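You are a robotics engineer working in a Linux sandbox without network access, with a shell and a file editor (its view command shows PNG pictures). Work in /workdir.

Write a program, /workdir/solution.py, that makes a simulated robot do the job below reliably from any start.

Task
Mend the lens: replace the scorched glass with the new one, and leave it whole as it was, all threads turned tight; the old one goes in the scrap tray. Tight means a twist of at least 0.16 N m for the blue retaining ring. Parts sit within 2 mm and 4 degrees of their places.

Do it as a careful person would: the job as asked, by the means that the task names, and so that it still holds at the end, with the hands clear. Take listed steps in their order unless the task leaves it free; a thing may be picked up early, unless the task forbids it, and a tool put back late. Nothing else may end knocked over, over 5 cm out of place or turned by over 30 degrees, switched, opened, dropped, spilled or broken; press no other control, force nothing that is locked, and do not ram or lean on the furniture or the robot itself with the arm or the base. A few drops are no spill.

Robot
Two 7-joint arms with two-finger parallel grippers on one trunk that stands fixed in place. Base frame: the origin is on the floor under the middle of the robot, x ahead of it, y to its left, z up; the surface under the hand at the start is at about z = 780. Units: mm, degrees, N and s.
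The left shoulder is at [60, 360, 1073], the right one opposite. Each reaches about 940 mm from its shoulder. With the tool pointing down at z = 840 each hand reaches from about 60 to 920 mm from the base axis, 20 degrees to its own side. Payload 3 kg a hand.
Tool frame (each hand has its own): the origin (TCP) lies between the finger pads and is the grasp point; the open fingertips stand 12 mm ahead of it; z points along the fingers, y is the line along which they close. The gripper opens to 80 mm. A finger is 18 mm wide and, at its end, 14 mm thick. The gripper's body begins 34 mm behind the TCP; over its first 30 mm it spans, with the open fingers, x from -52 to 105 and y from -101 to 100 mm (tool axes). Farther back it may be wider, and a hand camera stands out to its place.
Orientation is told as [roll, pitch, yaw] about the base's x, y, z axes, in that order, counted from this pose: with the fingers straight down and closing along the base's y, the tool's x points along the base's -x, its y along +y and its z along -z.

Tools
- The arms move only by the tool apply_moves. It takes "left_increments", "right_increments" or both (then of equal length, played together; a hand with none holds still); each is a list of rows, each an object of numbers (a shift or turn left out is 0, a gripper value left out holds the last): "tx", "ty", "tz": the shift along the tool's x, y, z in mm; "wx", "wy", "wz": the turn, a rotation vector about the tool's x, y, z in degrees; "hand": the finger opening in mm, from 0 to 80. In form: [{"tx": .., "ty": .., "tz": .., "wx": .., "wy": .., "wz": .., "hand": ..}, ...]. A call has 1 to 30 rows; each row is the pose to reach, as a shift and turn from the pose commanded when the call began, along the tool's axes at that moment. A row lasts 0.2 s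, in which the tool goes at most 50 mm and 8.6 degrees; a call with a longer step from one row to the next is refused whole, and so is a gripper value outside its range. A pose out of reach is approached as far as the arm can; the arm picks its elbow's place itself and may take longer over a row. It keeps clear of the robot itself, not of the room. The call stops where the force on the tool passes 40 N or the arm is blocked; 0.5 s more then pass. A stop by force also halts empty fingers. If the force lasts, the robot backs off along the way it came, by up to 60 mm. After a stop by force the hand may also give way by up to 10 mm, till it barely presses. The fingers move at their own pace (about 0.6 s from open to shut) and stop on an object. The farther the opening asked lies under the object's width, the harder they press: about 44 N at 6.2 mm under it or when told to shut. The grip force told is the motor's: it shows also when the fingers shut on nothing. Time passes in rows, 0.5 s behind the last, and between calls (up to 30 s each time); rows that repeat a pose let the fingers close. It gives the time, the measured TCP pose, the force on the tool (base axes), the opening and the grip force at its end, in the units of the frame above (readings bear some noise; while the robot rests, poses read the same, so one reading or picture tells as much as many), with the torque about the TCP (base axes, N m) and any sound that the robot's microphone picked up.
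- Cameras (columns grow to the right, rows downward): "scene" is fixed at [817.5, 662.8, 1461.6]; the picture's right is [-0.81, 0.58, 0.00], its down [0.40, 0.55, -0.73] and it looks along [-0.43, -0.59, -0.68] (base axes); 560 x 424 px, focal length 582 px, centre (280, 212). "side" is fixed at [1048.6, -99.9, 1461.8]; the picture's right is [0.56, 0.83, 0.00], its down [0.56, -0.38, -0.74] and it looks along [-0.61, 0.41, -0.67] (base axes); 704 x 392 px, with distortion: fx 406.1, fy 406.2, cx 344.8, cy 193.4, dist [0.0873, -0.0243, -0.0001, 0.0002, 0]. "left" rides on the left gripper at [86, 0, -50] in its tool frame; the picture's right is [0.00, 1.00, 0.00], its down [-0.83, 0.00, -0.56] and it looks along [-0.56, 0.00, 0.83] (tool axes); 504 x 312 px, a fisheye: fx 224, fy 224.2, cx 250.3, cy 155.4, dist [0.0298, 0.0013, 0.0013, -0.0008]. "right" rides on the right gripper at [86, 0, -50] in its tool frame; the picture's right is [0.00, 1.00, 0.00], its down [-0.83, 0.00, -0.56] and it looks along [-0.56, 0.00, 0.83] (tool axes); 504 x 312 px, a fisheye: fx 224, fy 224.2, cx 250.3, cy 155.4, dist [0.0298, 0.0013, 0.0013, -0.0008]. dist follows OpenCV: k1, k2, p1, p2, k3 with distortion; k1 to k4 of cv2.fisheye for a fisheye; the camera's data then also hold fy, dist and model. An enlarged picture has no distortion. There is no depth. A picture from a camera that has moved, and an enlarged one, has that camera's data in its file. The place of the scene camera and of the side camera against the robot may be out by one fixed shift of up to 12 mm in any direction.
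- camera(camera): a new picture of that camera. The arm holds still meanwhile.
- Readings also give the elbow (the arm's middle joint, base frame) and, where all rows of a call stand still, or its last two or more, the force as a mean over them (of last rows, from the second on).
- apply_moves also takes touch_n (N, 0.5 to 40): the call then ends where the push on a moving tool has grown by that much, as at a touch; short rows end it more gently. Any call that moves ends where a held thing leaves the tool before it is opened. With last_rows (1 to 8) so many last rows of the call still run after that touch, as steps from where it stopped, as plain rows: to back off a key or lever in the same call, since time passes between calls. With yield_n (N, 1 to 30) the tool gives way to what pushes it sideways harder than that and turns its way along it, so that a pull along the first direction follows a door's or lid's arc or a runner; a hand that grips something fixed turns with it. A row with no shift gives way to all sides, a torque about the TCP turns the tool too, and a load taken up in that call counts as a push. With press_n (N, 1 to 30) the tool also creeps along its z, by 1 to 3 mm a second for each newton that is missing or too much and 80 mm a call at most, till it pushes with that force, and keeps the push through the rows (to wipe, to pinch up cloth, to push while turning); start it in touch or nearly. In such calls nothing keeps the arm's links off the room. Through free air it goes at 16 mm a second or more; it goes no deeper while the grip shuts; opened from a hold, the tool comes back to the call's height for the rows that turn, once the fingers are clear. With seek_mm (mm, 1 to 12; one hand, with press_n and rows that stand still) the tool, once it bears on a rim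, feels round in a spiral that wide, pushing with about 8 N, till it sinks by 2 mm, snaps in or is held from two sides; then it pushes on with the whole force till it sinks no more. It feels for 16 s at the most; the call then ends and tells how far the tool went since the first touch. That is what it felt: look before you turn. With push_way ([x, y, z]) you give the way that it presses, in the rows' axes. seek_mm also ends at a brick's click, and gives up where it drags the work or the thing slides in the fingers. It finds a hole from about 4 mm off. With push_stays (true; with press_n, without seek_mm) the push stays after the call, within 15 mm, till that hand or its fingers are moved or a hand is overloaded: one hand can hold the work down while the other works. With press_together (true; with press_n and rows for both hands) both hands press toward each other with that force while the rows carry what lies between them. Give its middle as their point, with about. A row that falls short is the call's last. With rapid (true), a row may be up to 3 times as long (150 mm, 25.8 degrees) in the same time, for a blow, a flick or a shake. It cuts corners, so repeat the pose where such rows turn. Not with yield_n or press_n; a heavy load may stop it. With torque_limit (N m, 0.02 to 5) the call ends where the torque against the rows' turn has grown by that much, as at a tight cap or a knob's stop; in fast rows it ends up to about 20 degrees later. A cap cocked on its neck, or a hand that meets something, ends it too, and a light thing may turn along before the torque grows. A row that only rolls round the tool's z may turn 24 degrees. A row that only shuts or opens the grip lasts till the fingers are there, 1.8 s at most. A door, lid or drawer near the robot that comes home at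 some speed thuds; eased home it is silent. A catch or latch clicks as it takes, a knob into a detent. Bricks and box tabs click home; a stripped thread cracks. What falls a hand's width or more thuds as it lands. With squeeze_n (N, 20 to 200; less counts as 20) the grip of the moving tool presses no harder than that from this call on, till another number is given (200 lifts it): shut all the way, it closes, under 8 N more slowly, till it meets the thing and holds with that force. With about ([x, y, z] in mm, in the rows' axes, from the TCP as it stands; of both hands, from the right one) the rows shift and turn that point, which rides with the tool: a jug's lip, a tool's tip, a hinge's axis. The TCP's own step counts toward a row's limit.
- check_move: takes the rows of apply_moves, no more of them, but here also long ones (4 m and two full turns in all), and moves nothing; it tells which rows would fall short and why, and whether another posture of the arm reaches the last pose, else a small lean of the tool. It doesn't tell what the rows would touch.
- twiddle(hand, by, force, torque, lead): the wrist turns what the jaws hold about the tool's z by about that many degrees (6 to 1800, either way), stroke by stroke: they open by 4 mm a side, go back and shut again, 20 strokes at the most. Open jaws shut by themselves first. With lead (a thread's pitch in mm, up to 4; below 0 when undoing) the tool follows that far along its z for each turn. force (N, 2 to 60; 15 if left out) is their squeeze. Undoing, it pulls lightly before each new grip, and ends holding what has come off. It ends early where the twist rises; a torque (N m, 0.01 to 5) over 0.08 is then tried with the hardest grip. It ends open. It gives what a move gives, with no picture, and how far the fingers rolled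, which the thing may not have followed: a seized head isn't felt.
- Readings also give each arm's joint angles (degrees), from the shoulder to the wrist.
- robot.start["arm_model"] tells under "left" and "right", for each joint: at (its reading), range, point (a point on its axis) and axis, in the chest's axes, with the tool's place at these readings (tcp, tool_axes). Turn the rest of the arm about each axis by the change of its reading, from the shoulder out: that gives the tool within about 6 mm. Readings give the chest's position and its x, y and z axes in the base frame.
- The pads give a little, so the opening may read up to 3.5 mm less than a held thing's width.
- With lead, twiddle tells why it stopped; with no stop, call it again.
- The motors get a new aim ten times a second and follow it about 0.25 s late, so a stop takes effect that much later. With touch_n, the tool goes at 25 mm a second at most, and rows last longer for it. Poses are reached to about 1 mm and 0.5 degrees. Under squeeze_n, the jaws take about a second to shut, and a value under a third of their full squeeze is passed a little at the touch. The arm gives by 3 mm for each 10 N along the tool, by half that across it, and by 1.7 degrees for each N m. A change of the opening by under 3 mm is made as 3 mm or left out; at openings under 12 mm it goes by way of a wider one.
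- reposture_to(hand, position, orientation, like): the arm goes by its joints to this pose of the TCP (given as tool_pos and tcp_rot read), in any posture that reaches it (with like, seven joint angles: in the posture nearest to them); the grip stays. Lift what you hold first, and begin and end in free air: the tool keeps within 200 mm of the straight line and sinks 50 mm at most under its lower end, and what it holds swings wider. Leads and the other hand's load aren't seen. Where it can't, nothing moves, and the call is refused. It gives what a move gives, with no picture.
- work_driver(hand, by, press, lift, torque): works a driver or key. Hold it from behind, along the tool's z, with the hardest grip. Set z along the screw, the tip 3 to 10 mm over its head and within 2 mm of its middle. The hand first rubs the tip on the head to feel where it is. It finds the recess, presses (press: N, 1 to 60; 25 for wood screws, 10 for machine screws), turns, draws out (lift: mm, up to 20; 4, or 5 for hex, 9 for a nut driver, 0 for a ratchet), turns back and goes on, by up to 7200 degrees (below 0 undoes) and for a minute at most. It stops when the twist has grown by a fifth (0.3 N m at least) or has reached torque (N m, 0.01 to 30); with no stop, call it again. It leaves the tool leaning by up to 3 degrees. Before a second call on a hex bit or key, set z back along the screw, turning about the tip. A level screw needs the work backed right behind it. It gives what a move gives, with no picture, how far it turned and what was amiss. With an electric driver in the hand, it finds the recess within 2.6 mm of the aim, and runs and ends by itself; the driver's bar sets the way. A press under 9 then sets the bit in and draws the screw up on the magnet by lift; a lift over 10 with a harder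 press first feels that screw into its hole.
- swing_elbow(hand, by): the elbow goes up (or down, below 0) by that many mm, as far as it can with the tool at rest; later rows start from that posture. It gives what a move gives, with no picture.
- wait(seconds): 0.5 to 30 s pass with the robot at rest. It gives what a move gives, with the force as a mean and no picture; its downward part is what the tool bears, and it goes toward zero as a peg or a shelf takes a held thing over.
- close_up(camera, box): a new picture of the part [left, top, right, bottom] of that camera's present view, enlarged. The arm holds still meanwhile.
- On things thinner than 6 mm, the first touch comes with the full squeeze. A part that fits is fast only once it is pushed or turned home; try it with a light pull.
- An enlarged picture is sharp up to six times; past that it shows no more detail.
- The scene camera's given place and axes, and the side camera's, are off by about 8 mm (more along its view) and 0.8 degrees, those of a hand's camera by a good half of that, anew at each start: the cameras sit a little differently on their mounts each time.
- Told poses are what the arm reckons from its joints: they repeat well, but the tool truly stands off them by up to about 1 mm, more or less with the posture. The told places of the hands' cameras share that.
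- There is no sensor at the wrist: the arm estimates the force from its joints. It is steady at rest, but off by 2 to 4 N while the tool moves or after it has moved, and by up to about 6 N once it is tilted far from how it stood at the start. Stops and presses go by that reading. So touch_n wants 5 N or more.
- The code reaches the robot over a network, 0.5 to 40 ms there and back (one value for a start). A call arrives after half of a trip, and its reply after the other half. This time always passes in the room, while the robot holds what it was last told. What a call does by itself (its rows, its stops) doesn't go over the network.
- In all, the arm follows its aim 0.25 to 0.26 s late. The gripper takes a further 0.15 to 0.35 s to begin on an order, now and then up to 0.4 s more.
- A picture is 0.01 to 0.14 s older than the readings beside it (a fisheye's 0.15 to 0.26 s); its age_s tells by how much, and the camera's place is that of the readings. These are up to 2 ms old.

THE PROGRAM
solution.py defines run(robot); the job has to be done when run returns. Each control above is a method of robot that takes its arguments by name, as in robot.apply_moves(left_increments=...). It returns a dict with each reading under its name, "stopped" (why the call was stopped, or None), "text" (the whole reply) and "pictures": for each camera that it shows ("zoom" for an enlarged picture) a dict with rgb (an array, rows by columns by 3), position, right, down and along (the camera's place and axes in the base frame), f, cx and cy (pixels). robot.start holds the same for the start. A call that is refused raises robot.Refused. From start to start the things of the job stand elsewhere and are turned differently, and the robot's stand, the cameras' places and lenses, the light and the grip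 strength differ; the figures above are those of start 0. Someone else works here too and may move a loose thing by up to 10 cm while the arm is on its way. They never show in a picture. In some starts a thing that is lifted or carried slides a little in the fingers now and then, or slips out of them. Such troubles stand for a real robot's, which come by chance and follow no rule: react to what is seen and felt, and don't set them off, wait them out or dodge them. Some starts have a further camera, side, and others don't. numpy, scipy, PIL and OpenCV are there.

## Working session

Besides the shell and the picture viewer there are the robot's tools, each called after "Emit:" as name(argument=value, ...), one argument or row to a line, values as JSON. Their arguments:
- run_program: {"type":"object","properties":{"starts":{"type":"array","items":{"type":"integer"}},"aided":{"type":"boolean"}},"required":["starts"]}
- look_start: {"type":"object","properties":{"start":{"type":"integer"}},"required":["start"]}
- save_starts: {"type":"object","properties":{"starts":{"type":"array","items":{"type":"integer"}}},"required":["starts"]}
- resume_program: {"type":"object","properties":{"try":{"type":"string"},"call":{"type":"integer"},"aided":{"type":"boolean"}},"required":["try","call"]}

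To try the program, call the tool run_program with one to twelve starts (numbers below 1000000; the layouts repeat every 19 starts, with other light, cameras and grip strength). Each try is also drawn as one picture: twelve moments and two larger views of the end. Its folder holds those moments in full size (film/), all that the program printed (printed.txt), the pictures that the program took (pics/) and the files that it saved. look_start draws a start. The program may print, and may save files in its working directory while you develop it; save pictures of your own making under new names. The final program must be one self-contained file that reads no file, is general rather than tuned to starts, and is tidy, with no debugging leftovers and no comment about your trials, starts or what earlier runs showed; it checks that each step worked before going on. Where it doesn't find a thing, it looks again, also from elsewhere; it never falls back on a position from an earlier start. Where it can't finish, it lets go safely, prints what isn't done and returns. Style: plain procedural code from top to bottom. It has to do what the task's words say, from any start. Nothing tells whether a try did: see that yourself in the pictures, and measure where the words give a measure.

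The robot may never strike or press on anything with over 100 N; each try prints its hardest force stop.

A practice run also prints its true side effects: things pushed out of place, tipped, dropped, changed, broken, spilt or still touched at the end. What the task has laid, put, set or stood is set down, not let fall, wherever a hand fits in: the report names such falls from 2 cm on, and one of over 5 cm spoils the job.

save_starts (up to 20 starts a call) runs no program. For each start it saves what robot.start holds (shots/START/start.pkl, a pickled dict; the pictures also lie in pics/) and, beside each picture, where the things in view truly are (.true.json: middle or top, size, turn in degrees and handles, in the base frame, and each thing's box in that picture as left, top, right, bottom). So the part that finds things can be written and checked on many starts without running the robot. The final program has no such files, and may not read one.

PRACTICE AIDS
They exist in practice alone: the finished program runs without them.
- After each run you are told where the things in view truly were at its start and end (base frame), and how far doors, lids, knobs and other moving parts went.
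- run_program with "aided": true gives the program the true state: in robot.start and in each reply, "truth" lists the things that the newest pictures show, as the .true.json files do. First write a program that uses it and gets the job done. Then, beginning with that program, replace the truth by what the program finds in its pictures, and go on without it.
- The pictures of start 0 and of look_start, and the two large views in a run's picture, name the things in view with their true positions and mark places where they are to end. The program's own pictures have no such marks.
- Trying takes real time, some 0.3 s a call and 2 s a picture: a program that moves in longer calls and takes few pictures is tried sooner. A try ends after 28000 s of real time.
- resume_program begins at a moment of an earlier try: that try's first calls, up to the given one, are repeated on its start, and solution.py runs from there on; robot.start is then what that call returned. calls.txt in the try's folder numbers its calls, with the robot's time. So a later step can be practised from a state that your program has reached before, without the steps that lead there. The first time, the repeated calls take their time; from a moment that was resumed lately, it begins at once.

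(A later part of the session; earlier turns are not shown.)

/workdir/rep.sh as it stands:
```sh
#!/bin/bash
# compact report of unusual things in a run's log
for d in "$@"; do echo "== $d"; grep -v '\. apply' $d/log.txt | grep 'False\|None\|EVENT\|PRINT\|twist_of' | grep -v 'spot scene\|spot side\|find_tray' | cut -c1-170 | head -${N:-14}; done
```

Emit:
run_program(
  starts=[1,3,4,5,6,7,8,9],
)

```text
start 1: the program ran to its end; ended at 506 s after 263 calls; force stops 0; side effects: none; picture: runs/012_start1/film.png
truly, at the start (base frame, mm): lens barrel middle [734.0, 122.0, 817.0], turned -101.0 degrees; new glass middle [766.0, 273.0, 788.0], turned 125.0 degrees; brass pressure ring middle [734.0, 122.0, 866.0], turned -101.0 degrees; blue retaining ring middle [734.0, 122.0, 861.0], turned -101.0 degrees; scorched glass middle [734.0, 122.0, 856.0], turned -101.0 degrees; lens scrap top [600.0, 94.0, 784.0], turned -108.0 degrees; white optics pad middle [615.0, 215.0, 782.0], turned -90.0 degrees; scrap tray middle [600.0, 94.0, 792.0], turned -108.0 degrees; blue reset button middle [838.0, 419.0, 826.0], slid to -0.0 (shut 0.0, open 2.0); grade dial middle [835.0, 478.0, 834.0], turned to -45.0 degrees (shut -45.0, open 45.0); extractor switch middle [835.0, 543.0, 834.0], turned to 40.0 degrees (shut -40.0, open 40.0); keyboard drawer middle [658.0, 380.0, 650.0], slid to 0.0 (shut 0.0, open 240.0)
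truly, at the end (base frame, mm): lens barrel middle [736.0, 122.0, 817.0], turned -101.0 degrees; new glass middle [737.0, 122.0, 856.0], turned 172.0 degrees; brass pressure ring middle [737.0, 122.0, 866.0], turned -111.0 degrees; blue retaining ring middle [736.0, 122.0, 861.0], turned -140.0 degrees; scorched glass middle [600.0, 93.0, 792.0], turned -102.0 degrees; lens scrap top [600.0, 94.0, 784.0], turned -108.0 degrees; white optics pad middle [615.0, 215.0, 782.0], turned -90.0 degrees
truly, parts that move: blue reset button slides from 0 (shut) to 2 (open) mm: -0 at the start, -0 to -0 on the way, -0 at the end; grade dial turns from -45 (shut) to 45 (open) degrees: -45 at the start, -45 to -45 on the way, -45 at the end; extractor switch turns from -40 (shut) to 40 (open) degrees: 40 at the start, 40 to 40 on the way, 40 at the end; keyboard drawer slides from 0 (shut) to 240 (open) mm: 0 at the start, 0 to 0 on the way, 0 at the end; gauge plunger slides from 0 (shut) to 10 (open) mm: -0 at the start, -0 to -0 on the way, -0 at the end; gauge needle turns from 0 (shut) to 342 (open) degrees: -0 at the start, -0 to -0 on the way, -0 at the end

start 3: the program ran to its end; ended at 558 s after 294 calls; force stops 0; side effects: none; picture: runs/012_start3/film.png
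truly, at the start (base frame, mm): lens barrel middle [771.0, 82.0, 817.0], turned -100.0 degrees; new glass middle [771.0, 298.0, 791.0], turned 102.0 degrees; brass pressure ring middle [771.0, 82.0, 866.0], turned -100.0 degrees; blue retaining ring middle [771.0, 82.0, 861.0], turned -100.0 degrees; scorched glass middle [771.0, 82.0, 856.0], turned -100.0 degrees; lens scrap top [710.0, -70.0, 784.0], turned -90.0 degrees; scrap tray middle [710.0, -70.0, 792.0], turned -90.0 degrees; white optics pad middle [781.0, 247.0, 782.0], turned -113.0 degrees
truly, at the end (base frame, mm): lens barrel middle [773.0, 81.0, 817.0], turned -120.0 degrees; new glass middle [773.0, 81.0, 856.0], turned 128.0 degrees; brass pressure ring middle [773.0, 81.0, 866.0], turned -131.0 degrees; blue retaining ring middle [773.0, 81.0, 861.0], turned 161.0 degrees; scorched glass middle [707.0, -71.0, 792.0], turned -107.0 degrees; lens scrap top [710.0, -70.0, 784.0], turned -90.0 degrees
truly, parts that move: keyboard drawer slides from 0 (shut) to 240 (open) mm: 0 at the start, 0 to 0 on the way, 0 at the end; blue reset button slides from 0 (shut) to 2 (open) mm: -0 at the start, -0 to -0 on the way, -0 at the end; gauge plunger slides from 0 (shut) to 10 (open) mm: -0 at the start, -0 to -0 on the way, -0 at the end; grade dial turns from -45 (shut) to 45 (open) degrees: -45 at the start, -45 to -45 on the way, -45 at the end; extractor switch turns from -40 (shut) to 40 (open) degrees: 40 at the start, 40 to 40 on the way, 40 at the end; bench scale tare button slides from 0 (shut) to 2 (open) mm: -0 at the start, -0 to -0 on the way, -0 at the end

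start 4: the program ran to its end; ended at 529 s after 276 calls; force stops 0; side effects: none; picture: runs/012_start4/film.png
truly, at the start (base frame, mm): lens barrel middle [771.0, -51.0, 817.0], turned -89.0 degrees; new glass middle [624.0, 71.0, 791.0], turned -125.0 degrees; brass pressure ring middle [771.0, -51.0, 866.0], turned -89.0 degrees; blue retaining ring middle [771.0, -51.0, 861.0], turned -89.0 degrees; scorched glass middle [771.0, -51.0, 856.0], turned -89.0 degrees; lens scrap top [660.0, -170.0, 784.0], turned -90.0 degrees; white optics pad middle [665.0, 115.0, 782.0], turned -90.0 degrees; scrap tray middle [660.0, -170.0, 792.0], turned -90.0 degrees; blue reset button middle [888.0, 319.0, 826.0], slid to -0.0 (shut 0.0, open 2.0); keyboard drawer middle [708.0, 280.0, 650.0], slid to 0.0 (shut 0.0, open 240.0)
truly, at the end (base frame, mm): lens barrel middle [768.0, -49.0, 817.0], turned -95.0 degrees; new glass middle [769.0, -49.0, 856.0], turned -175.0 degrees; brass pressure ring middle [769.0, -50.0, 866.0], turned -116.0 degrees; blue retaining ring middle [768.0, -49.0, 861.0], turned -134.0 degrees; scorched glass middle [658.0, -171.0, 792.0], turned -110.0 degrees; lens scrap top [660.0, -170.0, 784.0], turned -90.0 degrees
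truly, parts that move: blue reset button slides from 0 (shut) to 2 (open) mm: -0 at the start, -0 to -0 on the way, -0 at the end; keyboard drawer slides from 0 (shut) to 240 (open) mm: 0 at the start, 0 to 0 on the way, 0 at the end; grade dial turns from -45 (shut) to 45 (open) degrees: -45 at the start, -45 to -45 on the way, -45 at the end; gauge plunger slides from 0 (shut) to 10 (open) mm: -0 at the start, -0 to -0 on the way, -0 at the end

start 5: the program ran to its end; ended at 574 s after 291 calls; force stops 0; side effects: none; picture: runs/012_start5/film.png
truly, at the start (base frame, mm): lens barrel middle [654.0, 57.0, 817.0], turned -95.0 degrees; new glass middle [547.0, 70.0, 788.0], turned 138.0 degrees; brass pressure ring middle [654.0, 57.0, 866.0], turned -95.0 degrees; blue retaining ring middle [654.0, 57.0, 861.0], turned -95.0 degrees; scorched glass middle [654.0, 57.0, 856.0], turned -95.0 degrees; lens scrap top [610.0, -120.0, 784.0], turned -90.0 degrees; white optics pad middle [615.0, 165.0, 782.0], turned -90.0 degrees; blue reset button middle [838.0, 369.0, 826.0], slid to -0.0 (shut 0.0, open 2.0); scrap tray middle [610.0, -120.0, 792.0], turned -90.0 degrees; grade dial middle [835.0, 428.0, 834.0], turned to -45.0 degrees (shut -45.0, open 45.0); extractor switch middle [835.0, 492.0, 834.0], turned to 40.0 degrees (shut -40.0, open 40.0); ink pad middle [900.0, 210.0, 788.0], turned -90.0 degrees; rubber stamp middle [930.0, 309.0, 819.0], turned -90.0 degrees
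truly, at the end (base frame, mm): lens barrel middle [656.0, 56.0, 817.0], turned -103.0 degrees; new glass middle [655.0, 57.0, 856.0], turned 107.0 degrees; brass pressure ring middle [655.0, 57.0, 866.0], turned -102.0 degrees; blue retaining ring middle [656.0, 56.0, 861.0], turned -79.0 degrees; scorched glass middle [610.0, -120.0, 792.0], turned -123.0 degrees; lens scrap top [610.0, -120.0, 784.0], turned -90.0 degrees
truly, parts that move: blue reset button slides from 0 (shut) to 2 (open) mm: -0 at the start, -0 to -0 on the way, -0 at the end; grade dial turns from -45 (shut) to 45 (open) degrees: -45 at the start, -45 to -45 on the way, -45 at the end; extractor switch turns from -40 (shut) to 40 (open) degrees: 40 at the start, 40 to 40 on the way, 40 at the end; keyboard drawer slides from 0 (shut) to 240 (open) mm: 0 at the start, 0 to 0 on the way, 0 at the end; gauge plunger slides from 0 (shut) to 10 (open) mm: -0 at the start, -0 to -0 on the way, -0 at the end; bench scale tare button slides from 0 (shut) to 2 (open) mm: -0 at the start, -0 to -0 on the way, -0 at the end; gauge needle turns from 0 (shut) to 342 (open) degrees: -0 at the start, -0 to -0 on the way, -0 at the end

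start 6: the program ran to its end; ended at 535 s after 269 calls; force stops 0; side effects: none; picture: runs/012_start6/film.png
truly, at the start (base frame, mm): lens barrel middle [737.0, -37.0, 817.0], turned -86.0 degrees; new glass middle [652.0, 247.0, 788.0], turned -88.0 degrees; brass pressure ring middle [737.0, -37.0, 866.0], turned -86.0 degrees; blue retaining ring middle [737.0, -37.0, 861.0], turned -86.0 degrees; scorched glass middle [737.0, -37.0, 856.0], turned -86.0 degrees; lens scrap top [685.0, 82.0, 784.0], turned 2.0 degrees; white optics pad middle [715.0, 215.0, 782.0], turned -90.0 degrees; scrap tray middle [685.0, 82.0, 792.0], turned 2.0 degrees; blue reset button middle [938.0, 419.0, 826.0], slid to -0.0 (shut 0.0, open 2.0); grade dial middle [935.0, 478.0, 834.0], turned to -45.0 degrees (shut -45.0, open 45.0); keyboard drawer middle [758.0, 380.0, 650.0], slid to 0.0 (shut 0.0, open 240.0)
truly, at the end (base frame, mm): lens barrel middle [740.0, -40.0, 817.0], turned -89.0 degrees; new glass middle [740.0, -39.0, 856.0], turned -95.0 degrees; brass pressure ring middle [740.0, -39.0, 866.0], turned -98.0 degrees; blue retaining ring middle [740.0, -40.0, 861.0], turned -99.0 degrees; scorched glass middle [685.0, 80.0, 792.0], turned -152.0 degrees; lens scrap top [685.0, 82.0, 784.0], turned 2.0 degrees
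truly, parts that move: blue reset button slides from 0 (shut) to 2 (open) mm: -0 at the start, -0 to -0 on the way, -0 at the end; grade dial turns from -45 (shut) to 45 (open) degrees: -45 at the start, -45 to -45 on the way, -45 at the end; keyboard drawer slides from 0 (shut) to 240 (open) mm: 0 at the start, 0 to 0 on the way, 0 at the end; gauge plunger slides from 0 (shut) to 10 (open) mm: -0 at the start, -0 to -0 on the way, -0 at the end; extractor switch turns from -40 (shut) to 40 (open) degrees: 40 at the start, 40 to 40 on the way, 40 at the end; gauge needle turns from 0 (shut) to 342 (open) degrees: -0 at the start, -0 to -0 on the way, -0 at the end

start 7: the program ran to its end; ended at 675 s after 324 calls; force stops 0; side effects: none; picture: runs/012_start7/film.png
truly, at the start (base frame, mm): lens barrel middle [637.0, 223.0, 817.0], turned -105.0 degrees; new glass middle [509.0, 263.0, 792.0], turned -153.0 degrees; brass pressure ring middle [636.0, 223.0, 866.0], turned -105.0 degrees; blue retaining ring middle [637.0, 223.0, 861.0], turned -105.0 degrees; scorched glass middle [636.0, 223.0, 856.0], turned -105.0 degrees; lens scrap top [616.0, 48.0, 784.0], turned -62.0 degrees; scrap tray middle [616.0, 48.0, 792.0], turned -62.0 degrees; white optics pad middle [501.0, 214.0, 782.0], turned -85.0 degrees; white lot card middle [755.0, 140.0, 781.0], turned -87.0 degrees; blue reset button middle [738.0, 469.0, 826.0], slid to -0.0 (shut 0.0, open 2.0); grade dial middle [735.0, 528.0, 834.0], turned to -45.0 degrees (shut -45.0, open 45.0); enamel mug middle [860.0, -220.0, 910.0], turned 110.0 degrees; keyboard drawer middle [559.0, 430.0, 650.0], slid to 0.0 (shut 0.0, open 240.0); extractor switch middle [735.0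, 592.0, 834.0], turned to 40.0 degrees (shut -40.0, open 40.0)
truly, at the end (base frame, mm): lens barrel middle [645.0, 228.0, 817.0], turned 141.0 degrees; new glass middle [645.0, 228.0, 856.0], turned -173.0 degrees; brass pressure ring middle [645.0, 227.0, 866.0], turned 160.0 degrees; blue retaining ring middle [645.0, 228.0, 861.0], turned -52.0 degrees; scorched glass middle [616.0, 47.0, 792.0], turned 132.0 degrees; lens scrap top [616.0, 48.0, 784.0], turned -62.0 degrees; white optics pad middle [501.0, 214.0, 782.0], turned -85.0 degrees; blue reset button middle [738.0, 469.0, 826.0], slid to -0.0 (shut 0.0, open 2.0); grade dial middle [735.0, 528.0, 834.0], turned to -45.0 degrees (shut -45.0, open 45.0)
truly, parts that move: blue reset button slides from 0 (shut) to 2 (open) mm: -0 at the start, -0 to -0 on the way, -0 at the end; grade dial turns from -45 (shut) to 45 (open) degrees: -45 at the start, -45 to -45 on the way, -45 at the end; keyboard drawer slides from 0 (shut) to 240 (open) mm: 0 at the start, 0 to 0 on the way, 0 at the end; extractor switch turns from -40 (shut) to 40 (open) degrees: 40 at the start, 40 to 40 on the way, 40 at the end; bench scale tare button slides from 0 (shut) to 2 (open) mm: -0 at the start, -0 to -0 on the way, -0 at the end; gauge plunger slides from 0 (shut) to 10 (open) mm: -0 at the start, -0 to -0 on the way, -0 at the end; gauge needle turns from 0 (shut) to 342 (open) degrees: -0 at the start, -0 to -0 on the way, -0 at the end

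start 8: the program ran to its end; ended at 584 s after 289 calls; force stops 0; side effects: none; picture: runs/012_start8/film.png
truly, at the start (base frame, mm): lens barrel middle [777.0, 145.0, 817.0], turned -91.0 degrees; new glass middle [595.0, 223.0, 788.0], turned 21.0 degrees; brass pressure ring middle [777.0, 145.0, 866.0], turned -91.0 degrees; blue retaining ring middle [777.0, 145.0, 861.0], turned -91.0 degrees; scorched glass middle [777.0, 145.0, 856.0], turned -91.0 degrees; lens scrap top [646.0, 112.0, 784.0], turned -103.0 degrees; white optics pad middle [665.0, 265.0, 782.0], turned -90.0 degrees; scrap tray middle [646.0, 112.0, 792.0], turned -103.0 degrees
truly, at the end (base frame, mm): lens barrel middle [778.0, 146.0, 817.0], turned -85.0 degrees; new glass middle [778.0, 147.0, 856.0], turned 15.0 degrees; brass pressure ring middle [778.0, 146.0, 866.0], turned -74.0 degrees; blue retaining ring middle [778.0, 146.0, 861.0], turned -129.0 degrees; scorched glass middle [646.0, 111.0, 792.0], turned -86.0 degrees; lens scrap top [646.0, 112.0, 784.0], turned -103.0 degrees; white optics pad middle [665.0, 265.0, 782.0], turned -90.0 degrees
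truly, parts that move: gauge needle turns from 0 (shut) to 342 (open) degrees: -0 at the start, -0 to -0 on the way, -0 at the end; gauge plunger slides from 0 (shut) to 10 (open) mm: -0 at the start, -0 to -0 on the way, -0 at the end; keyboard drawer slides from 0 (shut) to 240 (open) mm: 0 at the start, 0 to 0 on the way, 0 at the end; blue reset button slides from 0 (shut) to 2 (open) mm: -0 at the start, -0 to -0 on the way, -0 at the end; grade dial turns from -45 (shut) to 45 (open) degrees: -45 at the start, -45 to -45 on the way, -45 at the end; extractor switch turns from -40 (shut) to 40 (open) degrees: 40 at the start, 40 to 40 on the way, 40 at the end

start 9: the program ran to its end; ended at 533 s after 275 calls; force stops 0; side effects: none; picture: runs/012_start9/film.png
truly, at the start (base frame, mm): lens barrel middle [714.0, 152.0, 817.0], turned -92.0 degrees; new glass middle [816.0, 185.0, 788.0], turned 80.0 degrees; brass pressure ring middle [714.0, 152.0, 866.0], turned -92.0 degrees; blue retaining ring middle [714.0, 152.0, 861.0], turned -92.0 degrees; scorched glass middle [714.0, 152.0, 856.0], turned -92.0 degrees; lens scrap top [710.0, -20.0, 784.0], turned -90.0 degrees; scrap tray middle [710.0, -20.0, 792.0], turned -90.0 degrees; white optics pad middle [715.0, 265.0, 782.0], turned -90.0 degrees
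truly, at the end (base frame, mm): lens barrel middle [714.0, 153.0, 817.0], turned -96.0 degrees; new glass middle [714.0, 153.0, 856.0], turned -148.0 degrees; brass pressure ring middle [715.0, 153.0, 866.0], turned -96.0 degrees; blue retaining ring middle [714.0, 153.0, 861.0], turned -165.0 degrees; scorched glass middle [709.0, -20.0, 792.0], turned -90.0 degrees; lens scrap top [710.0, -20.0, 784.0], turned -90.0 degrees
truly, parts that move: keyboard drawer slides from 0 (shut) to 240 (open) mm: 0 at the start, 0 to 0 on the way, 0 at the end; blue reset button slides from 0 (shut) to 2 (open) mm: -0 at the start, -0 to -0 on the way, -0 at the end; grade dial turns from -45 (shut) to 45 (open) degrees: -45 at the start, -45 to -45 on the way, -45 at the end; gauge plunger slides from 0 (shut) to 10 (open) mm: -0 at the start, -0 to -0 on the way, -0 at the end; extractor switch turns from -40 (shut) to 40 (open) degrees: 40 at the start, 40 to 40 on the way, 40 at the end
```

```bash
cd /workdir && N=24 ./rep.sh runs/012_start*; 
```

```text
== runs/012_start1
255     < twist_of left 0.55 0.0s
== runs/012_start3
216    < grip left blue ring False 
217   < pick_up left blue ring False 
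219     < measure blue ring None 1.1s
270     < twist_of left 0.12 0.0s
288     < twist_of left 0.76 0.0s
== runs/012_start4
262     < twist_of right 0.27 0.0s
268     < twist_of right 0.30 0.0s
== runs/012_start5
237     < twist_of left 0.02 0.0s
271     < twist_of left 0.17 0.0s
277     < twist_of left 0.25 0.0s
283     < twist_of left 0.57 0.0s
== runs/012_start6
261     < twist_of left 0.58 0.0s
== runs/012_start7
316     < twist_of left 0.30 0.0s
== runs/012_start8
281     < twist_of left 0.76 0.0s
== runs/012_start9
261     < twist_of left 0.26 0.0s
267     < twist_of left 0.35 0.0s
```

```bash
cd /workdir && for s in 7 3; do sed -n '/> screw_on/,/< screw_on/p' runs/012_start$s/log.txt | grep 'torque_limit\|twist_of\|screw_on' | cut -c1-230; done
```

```text
281    > screw_on left
282     . apply l {'torque_limit': 0.32} t549 [638.1, 226.8, 870.3] [-0.1, 0.0, -77.7] F [-4.0, 0.6, 2.5] Mz 0.21 gap 57.7 20.8  
286     . apply l {'torque_limit': 0.32} t563 [638.2, 226.2, 869.6] [-0.2, 0.0, -77.9] F [-6.4, -0.5, 0.3] Mz 0.09 gap 57.0 20.8  
290     . apply l {'torque_limit': 0.32} t577 [638.6, 224.3, 869.9] [-0.3, 0.0, -78.5] F [-6.0, -1.4, -0.3] Mz 0.12 gap 57.4 21.2  
294     . apply l {'torque_limit': 0.32} t591 [638.4, 224.0, 869.5] [-0.4, 0.1, -78.4] F [-1.5, -4.6, 0.0] Mz 0.2 gap 57.7 21.1  
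298     . apply l {'torque_limit': 0.32} t606 [638.7, 223.4, 870.2] [-0.4, 0.0, -78.1] F [3.8, -8.2, -0.7] Mz 0.08 gap 57.7 20.4  
302     . apply l {'torque_limit': 0.32} t620 [638.2, 226.0, 870.1] [-0.2, 0.1, -78.0] F [0.6, -4.1, 2.0] Mz 0.06 gap 57.7 21.0  
306     . apply l {'torque_limit': 0.32} t634 [637.6, 229.9, 869.3] [-0.1, 0.1, -77.8] F [-7.5, 6.4, -1.5] Mz 0.04 gap 57.0 21.0  
310     . apply l {'torque_limit': 0.32} t648 [640.3, 228.9, 869.6] [0.0, -0.1, -77.9] F [-2.4, 10.3, -1.5] Mz 0.12 gap 57.7 21.0  
314     . apply l {'torque_limit': 0.32} t661 [641.0, 230.0, 870.4] [0.1, -0.3, -45.5] F [-0.4, 0.2, -1.6] Mz -0.1 gap 57.7 20.8 stopped in row 21 (left hand): the torque grew by the amount asked; the commanded pose is now the mea
316     < twist_of left 0.30 0.0s
316    < screw_on left True 
243    > screw_on left
244     . apply l {'torque_limit': 0.32} t409 [771.1, 80.6, 868.7] [-0.1, -0.5, -86.8] F [-6.3, 4.0, 0.7] Mz 0.15 gap 58.0 33.1  
248     . apply l {'torque_limit': 0.32} t422 [771.6, 81.2, 868.4] [0.3, 0.0, -86.1] F [-9.7, 9.2, 5.2] Mz -0.04 gap 57.8 32.5  
252     . apply l {'torque_limit': 0.32} t436 [775.5, 84.1, 868.6] [0.0, -0.1, -86.0] F [-0.4, 15.1, 3.1] Mz 0.01 gap 56.9 32.6  
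256     . apply l {'torque_limit': 0.32} t451 [776.7, 81.0, 867.2] [0.0, -0.3, -86.2] F [13.3, 3.5, 1.4] Mz 0.03 gap 56.6 33.1  
260     . apply l {'torque_limit': 0.32} t465 [772.2, 79.5, 868.8] [-0.1, -0.4, -86.3] F [8.5, -10.4, -0.5] Mz 0.0 gap 56.9 32.7  
264     . apply l {'torque_limit': 0.32} t479 [765.1, 74.9, 868.8] [-0.1, -0.2, -86.7] F [-14.6, -8.9, 4.9] Mz 0.09 gap 56.9 32.7  
268     . apply l {'torque_limit': 0.32} t492 [771.6, 75.2, 866.3] [0.1, -0.1, -28.3] F [1.1, -1.5, 0.4] Mz -0.1 gap 54.9 32.9 stopped in row 16 (left hand): the torque grew by the amount asked; the commanded pose is now the measu
270     < twist_of left 0.12 0.0s
274     . apply l {'torque_limit': 0.32} t506 [768.0, 72.6, 867.8] [0.1, -0.3, -86.3] F [-12.5, -0.2, 3.2] Mz 0.16 gap 56.6 32.6  
278     . apply l {'torque_limit': 0.32} t520 [769.8, 73.8, 868.1] [0.0, -0.1, -86.4] F [-6.2, -2.7, -0.1] Mz 0.14 gap 56.9 33.2  
282     . apply l {'torque_limit': 0.32} t534 [770.3, 76.7, 868.9] [-0.1, -0.2, -86.5] F [-6.8, 6.7, 2.7] Mz 0.08 gap 57.3 32.5  
286     . apply l {'torque_limit': 0.32} t546 [774.5, 80.0, 868.0] [0.0, -0.2, -28.7] F [3.5, -1.5, -0.2] Mz -0.22 gap 56.9 32.7 stopped in row 16 (left hand): the torque grew by the amount asked; the commanded pose is now the mea
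288     < twist_of left 0.76 0.0s
288    < screw_on left True 
```

```bash
cd /workdir && awk '$1>=236 && $1<=268' runs/012_start3/log.txt | cut -c1-150; echo; awk '$1>=44 && $1<=92' runs/012_start7/log.txt | cut -c1-140 | grep -v 'feel_down'
```

```text
236     . apply l  t389 [683.1, 270.7, 909.4] [0.2, -0.3, 16.9] F [1.7, -0.4, -2.3] Mz -0.01 gap 58.0 33.2  
237     . apply l  t393 [771.1, 79.6, 908.9] [0.2, 0.0, -21.6] F [2.2, 0.0, -1.2] Mz 0.13 gap 58.0 32.9  
238     . apply l  t395 [773.0, 80.6, 965.5] [-0.1, 0.1, -21.6] F [2.4, -0.7, -0.7] Mz 0.02 gap 58.0 32.7  
239     < measure brass ring fit([772.01  80.01 873.47] tilt [ 0.07 -0.17] s0.93) 0.4s
240     < measure blue ring fit([772.8   79.87 977.9 ] tilt [ 0.82 -0.05] s0.90) 0.9s
240     < in_hand left blue ring ([ -0.06  -0.77 -12.4 ], [-0.01  0.   -1.  ]) 1.0s
241     . apply l {'touch_n': 6.0} t399 [772.3, 81.1, 900.4] [0.0, -0.5, -21.6] F [1.1, 0.2, -1.3] Mz 0.05 gap 58.0 33.3  
241     < feel_down left 0.80 0.0s
242     . apply l {'touch_n': 6.0} t404 [772.3, 80.8, 873.5] [0.4, -0.8, -21.1] F [3.0, 1.8, -2.9] Mz 0.1 gap 58.0 33.1 stopped in row 22 (left hand):
243     . apply l {'touch_n': 6.0} t406 [771.8, 81.6, 868.8] [0.1, -0.8, -21.1] F [3.2, 2.0, -1.3] Mz 0.0 gap 58.0 33.1 stopped in row 5 (left hand): 
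243     < feel_down left 3.21 0.0s
243    < seat left blue ring True 
243    > screw_on left
244     . apply l {'torque_limit': 0.32} t409 [771.1, 80.6, 868.7] [-0.1, -0.5, -86.8] F [-6.3, 4.0, 0.7] Mz 0.15 gap 58.0 33.1  
245     . apply l  t411 [771.1, 80.7, 868.7] [0.0, -0.5, -86.8] F [1.9, 0.4, 0.1] Mz 0.13 gap 74.0 0.0  
246     . apply l  t415 [773.3, 79.7, 868.5] [0.4, -0.1, 43.7] F [2.3, -1.0, -0.6] Mz 0.01 gap 74.0 0.1  
247     . apply l  t416 [771.4, 82.3, 868.4] [0.8, -0.1, 43.5] F [-4.4, 5.3, 1.4] Mz 0.08 gap 57.8 32.5  
248     . apply l {'torque_limit': 0.32} t422 [771.6, 81.2, 868.4] [0.3, 0.0, -86.1] F [-9.7, 9.2, 5.2] Mz -0.04 gap 57.8 32.5  
249     . apply l  t424 [771.7, 80.8, 867.9] [0.5, -0.1, -86.2] F [1.9, 0.6, 0.7] Mz -0.07 gap 73.7 0.0  
250     . apply l  t428 [774.2, 77.2, 868.5] [0.0, 0.1, 43.3] F [1.3, 0.4, -1.5] Mz 0.07 gap 73.7 0.0  
251     . apply l  t430 [772.1, 80.9, 868.9] [0.3, 0.1, 43.3] F [-9.8, 10.8, 1.9] Mz 0.14 gap 56.9 32.7  
252     . apply l {'torque_limit': 0.32} t436 [775.5, 84.1, 868.6] [0.0, -0.1, -86.0] F [-0.4, 15.1, 3.1] Mz 0.01 gap 56.9 32.6  
253     . apply l  t438 [775.5, 84.2, 868.7] [0.0, -0.1, -86.0] F [1.4, 1.5, 0.5] Mz -0.02 gap 73.9 0.0  
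254     . apply l  t442 [770.3, 71.4, 867.7] [-0.2, -0.1, 43.1] F [1.6, 0.9, -1.4] Mz 0.0 gap 73.9 0.1  
255     . apply l  t444 [768.9, 74.3, 867.6] [0.0, -0.1, 43.2] F [-5.3, 5.7, -0.6] Mz 0.11 gap 56.6 33.2  
256     . apply l {'torque_limit': 0.32} t451 [776.7, 81.0, 867.2] [0.0, -0.3, -86.2] F [13.3, 3.5, 1.4] Mz 0.03 gap 56.6 33.1  
257     . apply l  t453 [776.6, 80.9, 867.5] [0.0, -0.3, -86.2] F [1.4, 0.5, 2.1] Mz -0.11 gap 73.6 0.0  
258     . apply l  t457 [769.2, 73.0, 868.7] [-0.2, -0.2, 42.9] F [5.8, -8.3, -1.3] Mz 0.09 gap 74.9 4.2  
259     . apply l  t459 [769.7, 73.0, 869.2] [0.0, -0.3, 43.2] F [2.8, -8.3, -0.3] Mz -0.01 gap 56.9 32.8  
260     . apply l {'torque_limit': 0.32} t465 [772.2, 79.5, 868.8] [-0.1, -0.4, -86.3] F [8.5, -10.4, -0.5] Mz 0.0 gap 56.9 32.7  
261     . apply l  t467 [772.2, 79.3, 868.8] [-0.1, -0.4, -86.3] F [2.1, -0.5, -0.6] Mz -0.02 gap 73.9 0.1  
262     . apply l  t471 [771.5, 84.4, 867.8] [0.3, -0.2, 43.5] F [0.9, 0.4, -1.4] Mz -0.03 gap 73.9 0.0  
263     . apply l  t473 [772.7, 81.4, 868.9] [0.1, -0.2, 43.5] F [7.6, -5.5, -1.1] Mz 0.08 gap 56.9 33.2  
264     . apply l {'torque_limit': 0.32} t479 [765.1, 74.9, 868.8] [-0.1, -0.2, -86.7] F [-14.6, -8.9, 4.9] Mz 0.09 gap 56.9 32.7  
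265     . apply l  t481 [765.8, 75.2, 868.8] [-0.1, -0.2, -86.6] F [1.4, -0.5, -1.0] Mz -0.05 gap 73.9 0.1  
266     . apply l  t485 [776.9, 87.7, 866.6] [0.0, 0.2, 43.2] F [3.1, -0.6, -1.1] Mz 0.15 gap 73.9 0.0  
267     . apply l  t487 [776.6, 90.9, 866.2] [0.4, -0.3, 43.1] F [-2.5, 6.1, 1.0] Mz -0.06 gap 55.0 32.8  
268     . apply l {'torque_limit': 0.32} t492 [771.6, 75.2, 866.3] [0.1, -0.1, -28.3] F [1.1, -1.5, 0.4] Mz -0.1 gap 54.9 32.9 stopped in row 16 (left

 44   . apply l  t57 [505.4, 242.1, 1059.7] [0.2, 0.0, 0.0] F [0.3, -0.8, -0.4] Mz 0.06 gap 79.9 0.0  
 45   < free_spot blue ring (48.00, [554. 360. 780.]) 0.0s
 45   < choose_hand blue ring bench (left, ['left']) 0.0s
 45   > pick_up left blue ring
 45    > grip left blue ring
 46     . apply l  t59 [635.4, 222.0, 962.2] [-0.1, 0.2, -13.4] F [0.0, 0.0, -1.7] Mz 0.1 gap 79.9 0.1  
 47     < measure blue ring fit([635.17 222.51 877.74] tilt [-0.   -0.21] s0.88) 0.6s
 48     . apply l  t60 [635.3, 222.1, 962.4] [-0.1, 0.2, -13.4] F [-0.1, -0.1, -1.4] Mz 0.1 gap 75.8 0.2  
 49     . apply l {'touch_n': 6.0} t63 [635.7, 222.6, 906.0] [-0.1, 0.1, -13.4] F [1.0, -1.3, -0.5] Mz 0.14 gap 75.8 0.0  
 50     < measure blue ring fit([635.65 222.56 878.22] tilt [ 0.09 -0.22] s0.89) 0.2s
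 51     . apply l {'touch_n': 6.0} t65 [635.5, 222.5, 895.5] [0.4, -0.1, -13.4] F [-0.3, -1.3, -0.1] Mz 0.1 gap 75.8 0.0  
 52     . apply l {'touch_n': 6.0} t67 [635.7, 222.6, 866.9] [-0.1, -0.2, -13.8] F [-0.1, -0.2, 0.1] Mz 0.14 gap 75.8 0.1  
 53     . apply l  t69 [635.4, 221.6, 866.9] [-0.2, -0.2, -13.9] F [0.5, -2.7, -0.3] Mz 0.13 gap 58.1 21.1  
 54     < measure blue ring fit([635.83 221.94 878.17] tilt [ 0.07 -0.21] s0.87) 1.0s
 54     < in_hand left blue ring ([ -0.37   0.39 -11.27], [-0.01 -0.01 -1.  ]) 1.1s
 54    < grip left blue ring True 
 54    > unscrew left
 55     . apply l  t73 [635.6, 221.0, 867.3] [-0.2, -0.2, 51.7] F [-0.7, -5.1, -1.8] Mz 0.08 gap 58.1 21.5  
 56     . apply l {'touch_n': 8} t74 [635.6, 221.0, 867.3] [-0.2, -0.1, 51.8] F [-1.2, -4.9, -1.8] Mz 0.11 gap 58.1 21.3 stopped in row 5 (l
 57     . apply l  t76 [635.8, 222.0, 867.2] [-0.2, -0.2, 51.8] F [-0.1, -1.8, -1.6] Mz 0.07 gap 74.0 0.1  
 58     . apply l  t80 [635.3, 222.0, 867.2] [-0.4, 0.2, -78.6] F [0.5, -0.3, -0.9] Mz 0.11 gap 74.0 0.0  
 59     . apply l  t82 [635.8, 222.1, 867.4] [-0.2, 0.2, -78.5] F [0.5, 0.1, -1.0] Mz 0.1 gap 57.7 20.7  
 60     . apply l  t87 [635.3, 220.5, 867.8] [0.0, 0.1, 51.5] F [-1.3, -4.5, -0.7] Mz -0.14 gap 57.7 20.6  
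 61     . apply l {'touch_n': 8} t88 [635.3, 220.5, 867.8] [0.0, 0.1, 51.5] F [-1.5, -1.3, -0.6] Mz -0.07 gap 57.7 21.0 stopped in row 6 (le
 62     . apply l  t90 [635.5, 221.3, 867.9] [0.0, 0.1, 51.5] F [-1.1, -1.2, -0.6] Mz -0.05 gap 73.6 0.1  
 63     . apply l  t94 [635.4, 221.8, 867.8] [-0.1, 0.1, -78.7] F [0.2, -1.1, -1.1] Mz 0.13 gap 73.6 0.1  
 64     . apply l  t96 [635.9, 222.1, 868.1] [0.0, 0.1, -78.6] F [2.5, 0.4, -1.2] Mz 0.1 gap 57.0 21.4  
 65     . apply l  t100 [635.6, 221.2, 868.7] [0.1, 0.0, 51.8] F [3.7, -3.0, -1.1] Mz 0.14 gap 57.0 21.3  
 66     . apply l {'touch_n': 8} t101 [635.6, 221.2, 868.7] [0.1, 0.0, 51.8] F [3.8, -3.2, -1.1] Mz 0.13 gap 57.0 21.1 stopped in row 6 (lef
 67     . apply l  t103 [634.9, 221.8, 868.6] [0.1, 0.0, 51.3] F [0.7, -1.1, -0.9] Mz 0.15 gap 74.0 0.1  
 68     . apply l  t107 [634.9, 220.8, 869.0] [-0.2, -0.1, -78.6] F [-0.7, -0.8, -0.3] Mz 0.0 gap 74.0 0.1  
 69     . apply l  t109 [635.9, 221.4, 868.9] [0.0, -0.2, -78.6] F [3.8, -2.0, -0.7] Mz 0.0 gap 57.7 21.3  
 70     . apply l  t113 [636.0, 221.6, 869.4] [0.1, -0.2, 51.4] F [3.7, -0.2, -0.8] Mz 0.15 gap 57.7 20.8  
 71     . apply l {'touch_n': 8} t114 [636.0, 221.6, 869.4] [0.1, -0.2, 51.4] F [4.8, -0.8, -1.9] Mz 0.15 gap 57.7 21.5 stopped in row 5 (le
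 72     . apply l  t116 [636.0, 221.5, 869.4] [0.1, -0.2, 51.4] F [-0.7, -0.4, -2.0] Mz 0.16 gap 73.6 0.0  
 73     . apply l  t120 [633.8, 221.6, 869.4] [-0.2, -0.2, -78.2] F [-0.8, -1.3, -0.2] Mz 0.06 gap 73.6 0.0  
 74     . apply l  t122 [635.5, 222.0, 869.8] [-0.1, -0.3, -78.1] F [7.1, -1.2, -0.6] Mz 0.09 gap 57.7 20.6  
 75     . apply l  t126 [635.1, 221.5, 870.7] [0.0, -0.3, 51.4] F [4.8, -2.0, 0.4] Mz 0.03 gap 57.7 20.7  
 76     . apply l {'touch_n': 8} t128 [635.1, 221.5, 870.7] [0.0, -0.3, 51.4] F [3.5, -0.6, -0.7] Mz 0.01 gap 57.7 20.9 stopped in row 5 (le
 77     . apply l  t129 [633.7, 221.4, 870.6] [0.0, -0.3, 51.4] F [1.0, -2.3, -1.8] Mz 0.02 gap 73.6 0.1  
 78     . apply l  t134 [635.7, 221.3, 869.5] [-0.3, -0.2, -78.5] F [0.4, -0.8, -0.5] Mz 0.09 gap 73.6 0.0  
 79     . apply l  t136 [635.6, 221.2, 869.6] [-0.2, -0.2, -78.5] F [0.4, -0.8, -0.7] Mz 0.08 gap 57.7 20.8  
 80     . apply l  t140 [635.7, 222.2, 870.1] [-0.1, -0.2, 51.7] F [3.1, 0.2, -0.4] Mz 0.18 gap 57.7 20.6  
 81     . apply l {'touch_n': 8} t141 [635.7, 222.2, 870.1] [0.0, -0.2, 51.8] F [0.9, -1.1, -0.5] Mz 0.21 gap 57.7 20.8 stopped in row 6 (le
 82     . apply l  t143 [635.7, 222.1, 870.1] [0.0, -0.2, 51.3] F [-0.6, -1.7, -0.6] Mz 0.18 gap 73.6 0.0  
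 83     . apply l  t147 [635.5, 221.8, 870.3] [-0.1, -0.1, -78.5] F [0.7, -1.8, -1.9] Mz 0.16 gap 73.6 0.0  
 84     . apply l  t149 [635.4, 221.7, 870.2] [-0.1, -0.1, -78.5] F [0.8, -1.8, -1.9] Mz 0.16 gap 57.0 21.7  
 85     . apply l  t153 [635.7, 221.9, 870.7] [0.1, -0.1, 51.6] F [4.2, 1.4, -0.3] Mz -0.06 gap 57.0 21.1  
 86     . apply l {'touch_n': 8} t155 [635.7, 221.9, 870.7] [0.1, -0.1, 51.8] F [1.8, -0.2, -0.2] Mz -0.01 gap 57.0 21.1 stopped in row 5 (l
 87     . apply l  t156 [634.8, 221.1, 870.6] [0.1, -0.1, 51.8] F [0.8, -0.1, -0.3] Mz -0.02 gap 74.0 0.1  
 88     . apply l  t160 [636.1, 221.8, 870.9] [0.0, -0.3, -78.8] F [0.0, 0.2, 0.2] Mz 0.12 gap 74.0 0.1  
 89     . apply l  t163 [635.6, 221.3, 871.1] [0.0, -0.2, -78.9] F [-2.4, -1.6, 0.1] Mz 0.13 gap 57.4 20.5  
 90     . apply l  t167 [635.7, 221.9, 871.4] [0.1, -0.2, 51.9] F [1.4, -0.3, -0.2] Mz 0.03 gap 57.4 21.0  
 91     . apply l {'touch_n': 8} t169 [635.7, 221.9, 871.4] [0.1, -0.2, 51.8] F [0.6, -0.6, -0.3] Mz 0.02 gap 57.4 20.7 stopped in row 5 (le
 92     . apply l  t170 [638.0, 217.3, 871.8] [0.0, -0.3, 51.6] F [7.3, -10.0, -3.9] Mz 0.14 gap 71.4 0.0  
```

```bash
cd /workdir && awk '$1>=208 && $1<=226' runs/012_start3/log.txt | cut -c1-190; grep -h 'mount' runs/012_start*/log.txt | grep "left.*right\|right.*left" | cut -c1-190; for s in 1 3 4 5 6 7 8 9; do echo $s $(grep 'neck fit\|< measure \(blue\|brass\|scorched\|new\)' runs/012_start$s/log.txt | awk '$1>41' | sed 's/.*measure \([a-z]*\).*fit(\[\([^]]*\)\].*/\1 \2/' | awk '$4>845 && $4<884 {printf "%s(%.0f,%.0f) ", substr($1,1,2),$2,$3}'); done
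```

```text
208     . apply l  t350 [678.8, 176.2, 898.7] [-0.1, 0.0, -21.8] F [2.2, 0.4, -1.0] Mz -0.06 gap 64.3 0.1  
209     . apply l  t351 [678.8, 176.2, 898.7] [-0.1, 0.0, -21.8] F [2.2, 0.4, -1.0] Mz -0.07 gap 76.3 0.0  
210     . apply l {'touch_n': 6.0} t354 [678.2, 176.1, 842.0] [-0.1, 0.1, -21.3] F [0.6, -0.4, -0.5] Mz 0.09 gap 76.3 0.0  
210     < feel_down left -0.01 0.0s
211     < measure blue ring fit([678.18 176.8  812.96] tilt [ 0.31 -0.08] s0.97) 0.3s
212     . apply l {'touch_n': 6.0} t355 [678.2, 176.8, 830.9] [-0.1, 0.1, -21.8] F [1.2, -0.7, 0.7] Mz 0.0 gap 76.3 0.1  
213     . apply l {'touch_n': 6.0} t358 [678.4, 176.7, 801.5] [0.2, -0.1, -21.4] F [1.6, -0.8, -0.7] Mz 0.01 gap 76.3 0.1  
213     < feel_down left -0.46 0.0s
214     . apply l  t359 [678.3, 176.6, 801.5] [0.2, -0.1, -21.4] F [1.7, -0.8, -0.7] Mz 0.01 gap 0.0 25.3  
215     . apply l  t361 [678.3, 176.6, 801.5] [0.2, -0.1, -21.4] F [1.6, -0.8, -0.7] Mz 0.0 gap 74.0 0.1  
216     . apply l  t363 [678.0, 177.2, 846.4] [0.2, -0.1, -21.4] F [1.6, -0.4, -0.2] Mz 0.03 gap 74.0 0.0  
216    < grip left blue ring False 
217    . apply l  t365 [678.1, 177.1, 934.8] [0.1, -0.1, -21.4] F [0.8, 1.4, -0.6] Mz -0.01 gap 74.0 0.0  
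217   < pick_up left blue ring False 
217   < choose_hand blue ring lens (left, []) 0.0s
217   < choose_hand blue ring lens (left, []) 0.0s
217   > pick_up left blue ring
217    > grip left blue ring
218     . apply l  t366 [677.9, 176.8, 898.5] [0.2, -0.1, -21.4] F [1.2, 1.3, -0.2] Mz -0.02 gap 74.0 0.1  
219     < measure blue ring None 1.1s
219     > search blue ring left
221      < measure blue ring fit([682.29 270.67 813.85] tilt [ 0.3  -0.11] s0.98) 0.8s
221      < spot left blue ring True 1.2s
221     < search blue ring left True 
222     . apply l  t369 [678.0, 177.1, 934.8] [0.1, -0.1, -21.4] F [0.4, 1.7, -0.1] Mz -0.12 gap 74.0 0.0  
223     . apply l  t372 [682.8, 270.3, 935.4] [-0.2, -0.2, 36.8] F [0.8, 0.6, 0.4] Mz -0.04 gap 74.0 0.0  
224     . apply l  t373 [681.7, 271.0, 898.3] [0.0, 0.4, 36.7] F [2.6, 0.0, 0.4] Mz 0.07 gap 74.0 0.0  
225     < measure blue ring fit([682.39 270.67 813.4 ] tilt [0.36 0.21] s0.98) 1.1s
 37     mount {'right': array([ 2.38, -2.84,  2.88, -0.12, -0.16, -0.07]), 'left': array([ 2.67, -0.83, -0.43, -0.19,  0.4 ,  0.  ])} {'lens': array([735.73, 121.57, 878.  ]), 'new glass': a
 37     mount {'right': array([ -3.47,  -0.23, -10.59,   0.36,   0.04,   0.03]), 'left': array([-0.56,  6.35, -4.21,  0.72,  0.42,  0.07])} {'lens': array([770.88,  81.23, 878.  ]), 'new gla
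 37     mount {'left': array([-25.67,  -2.19,  -7.55,  -0.33,   6.78, -10.34]), 'right': array([ -1.68,   5.95, -13.82,  -0.25,   0.04,   0.23])} {'lens': array([770.56, -51.87, 878.  ]), 'n
 38     mount {'right': array([ -0.94,   4.57, -11.29,  -0.36,   0.01,  -0.03]), 'left': array([-3.61,  1.52,  6.96, -0.22,  0.29,  0.  ])} {'lens': array([654.72,  57.88, 878.  ]), 'new gla
 38     mount {'left': array([ 4.57,  1.71, -8.25, -0.12, -0.97, -0.09]), 'right': array([ 1.  ,  1.02, -2.63,  0.4 ,  0.05, -0.46])} {'lens': array([736.69, -38.18, 878.  ]), 'new glass': a
 37     mount {'right': array([ 3.77,  3.71, -1.24,  0.77,  0.32, -0.12]), 'left': array([ 3.03,  0.13, -4.49,  0.33, -0.11, -0.03])} {'lens': array([635.53, 222.32, 878.  ]), 'new glass': a
 37     mount {'right': array([  0.61,   1.17, -10.62,   0.06,   0.53,   0.12]), 'left': array([ 7.77,  0.37, -4.44,  0.23,  0.08,  0.05])} {'lens': array([778.15, 145.84, 878.  ]), 'new gla
 37     mount {'right': array([ 4.73,  3.21, -6.94,  0.69, -0.01,  0.71]), 'left': array([ 1.64, -0.6 , -4.1 ,  0.1 ,  0.01,  0.  ])} {'lens': array([715.07, 153.06, 878.  ]), 'new glass': a
1 bl(736,122) bl(736,122) bl(736,121) br(738,121) br(738,121) br(738,121) sc(738,122) sc(737,121) sc(737,121) sc(601,92) ne(737,120) ne(737,121) ne(737,121) br(736,121) br(736,121) bl(737,122)
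3 bl(770,81) bl(771,81) bl(771,81) br(772,80) br(773,80) br(773,80) sc(772,80) sc(772,80) sc(772,80) sc(707,-72) ne(772,80) ne(772,81) ne(772,80) br(772,80) br(772,80) bl(772,80)
4 bl(770,-52) bl(771,-52) bl(771,-51) br(769,-52) br(770,-52) br(770,-52) sc(770,-51) sc(770,-52) sc(770,-51) sc(659,-171) ne(771,-52) ne(770,-52) ne(770,-52) br(770,-53) br(770,-53) bl(767,-49)
5 bl(656,59) bl(655,58) bl(655,58) br(657,58) br(656,58) br(657,59) sc(653,57) sc(653,57) sc(654,56) sc(610,-120) ne(656,57) ne(656,57) ne(656,57) br(656,58) br(657,57) bl(656,57)
6 bl(737,-37) bl(737,-37) bl(738,-37) br(737,-37) br(737,-37) br(737,-36) sc(737,-39) sc(736,-37) sc(736,-37) sc(685,79) ne(739,-38) ne(739,-37) ne(738,-38) br(739,-38) br(738,-38) bl(741,-40)
7 bl(635,223) bl(636,223) bl(636,222) br(637,227) br(638,225) br(637,226) sc(638,227) sc(638,226) sc(638,227) sc(614,47) ne(639,227) ne(638,228) ne(639,227) br(639,227) br(639,227) bl(644,227)
8 bl(779,146) bl(779,146) bl(779,146) br(778,145) br(778,146) br(779,146) sc(778,147) sc(778,146) sc(779,147) sc(646,112) ne(780,147) ne(779,147) ne(780,147) br(779,146) br(779,146) bl(779,147)
9 bl(715,153) bl(715,153) bl(715,153) br(718,153) br(717,153) br(717,153) sc(716,154) sc(716,153) sc(716,153) sc(710,-20) ne(716,152) ne(716,152) ne(716,153) br(716,152) br(716,153) bl(715,154)
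```

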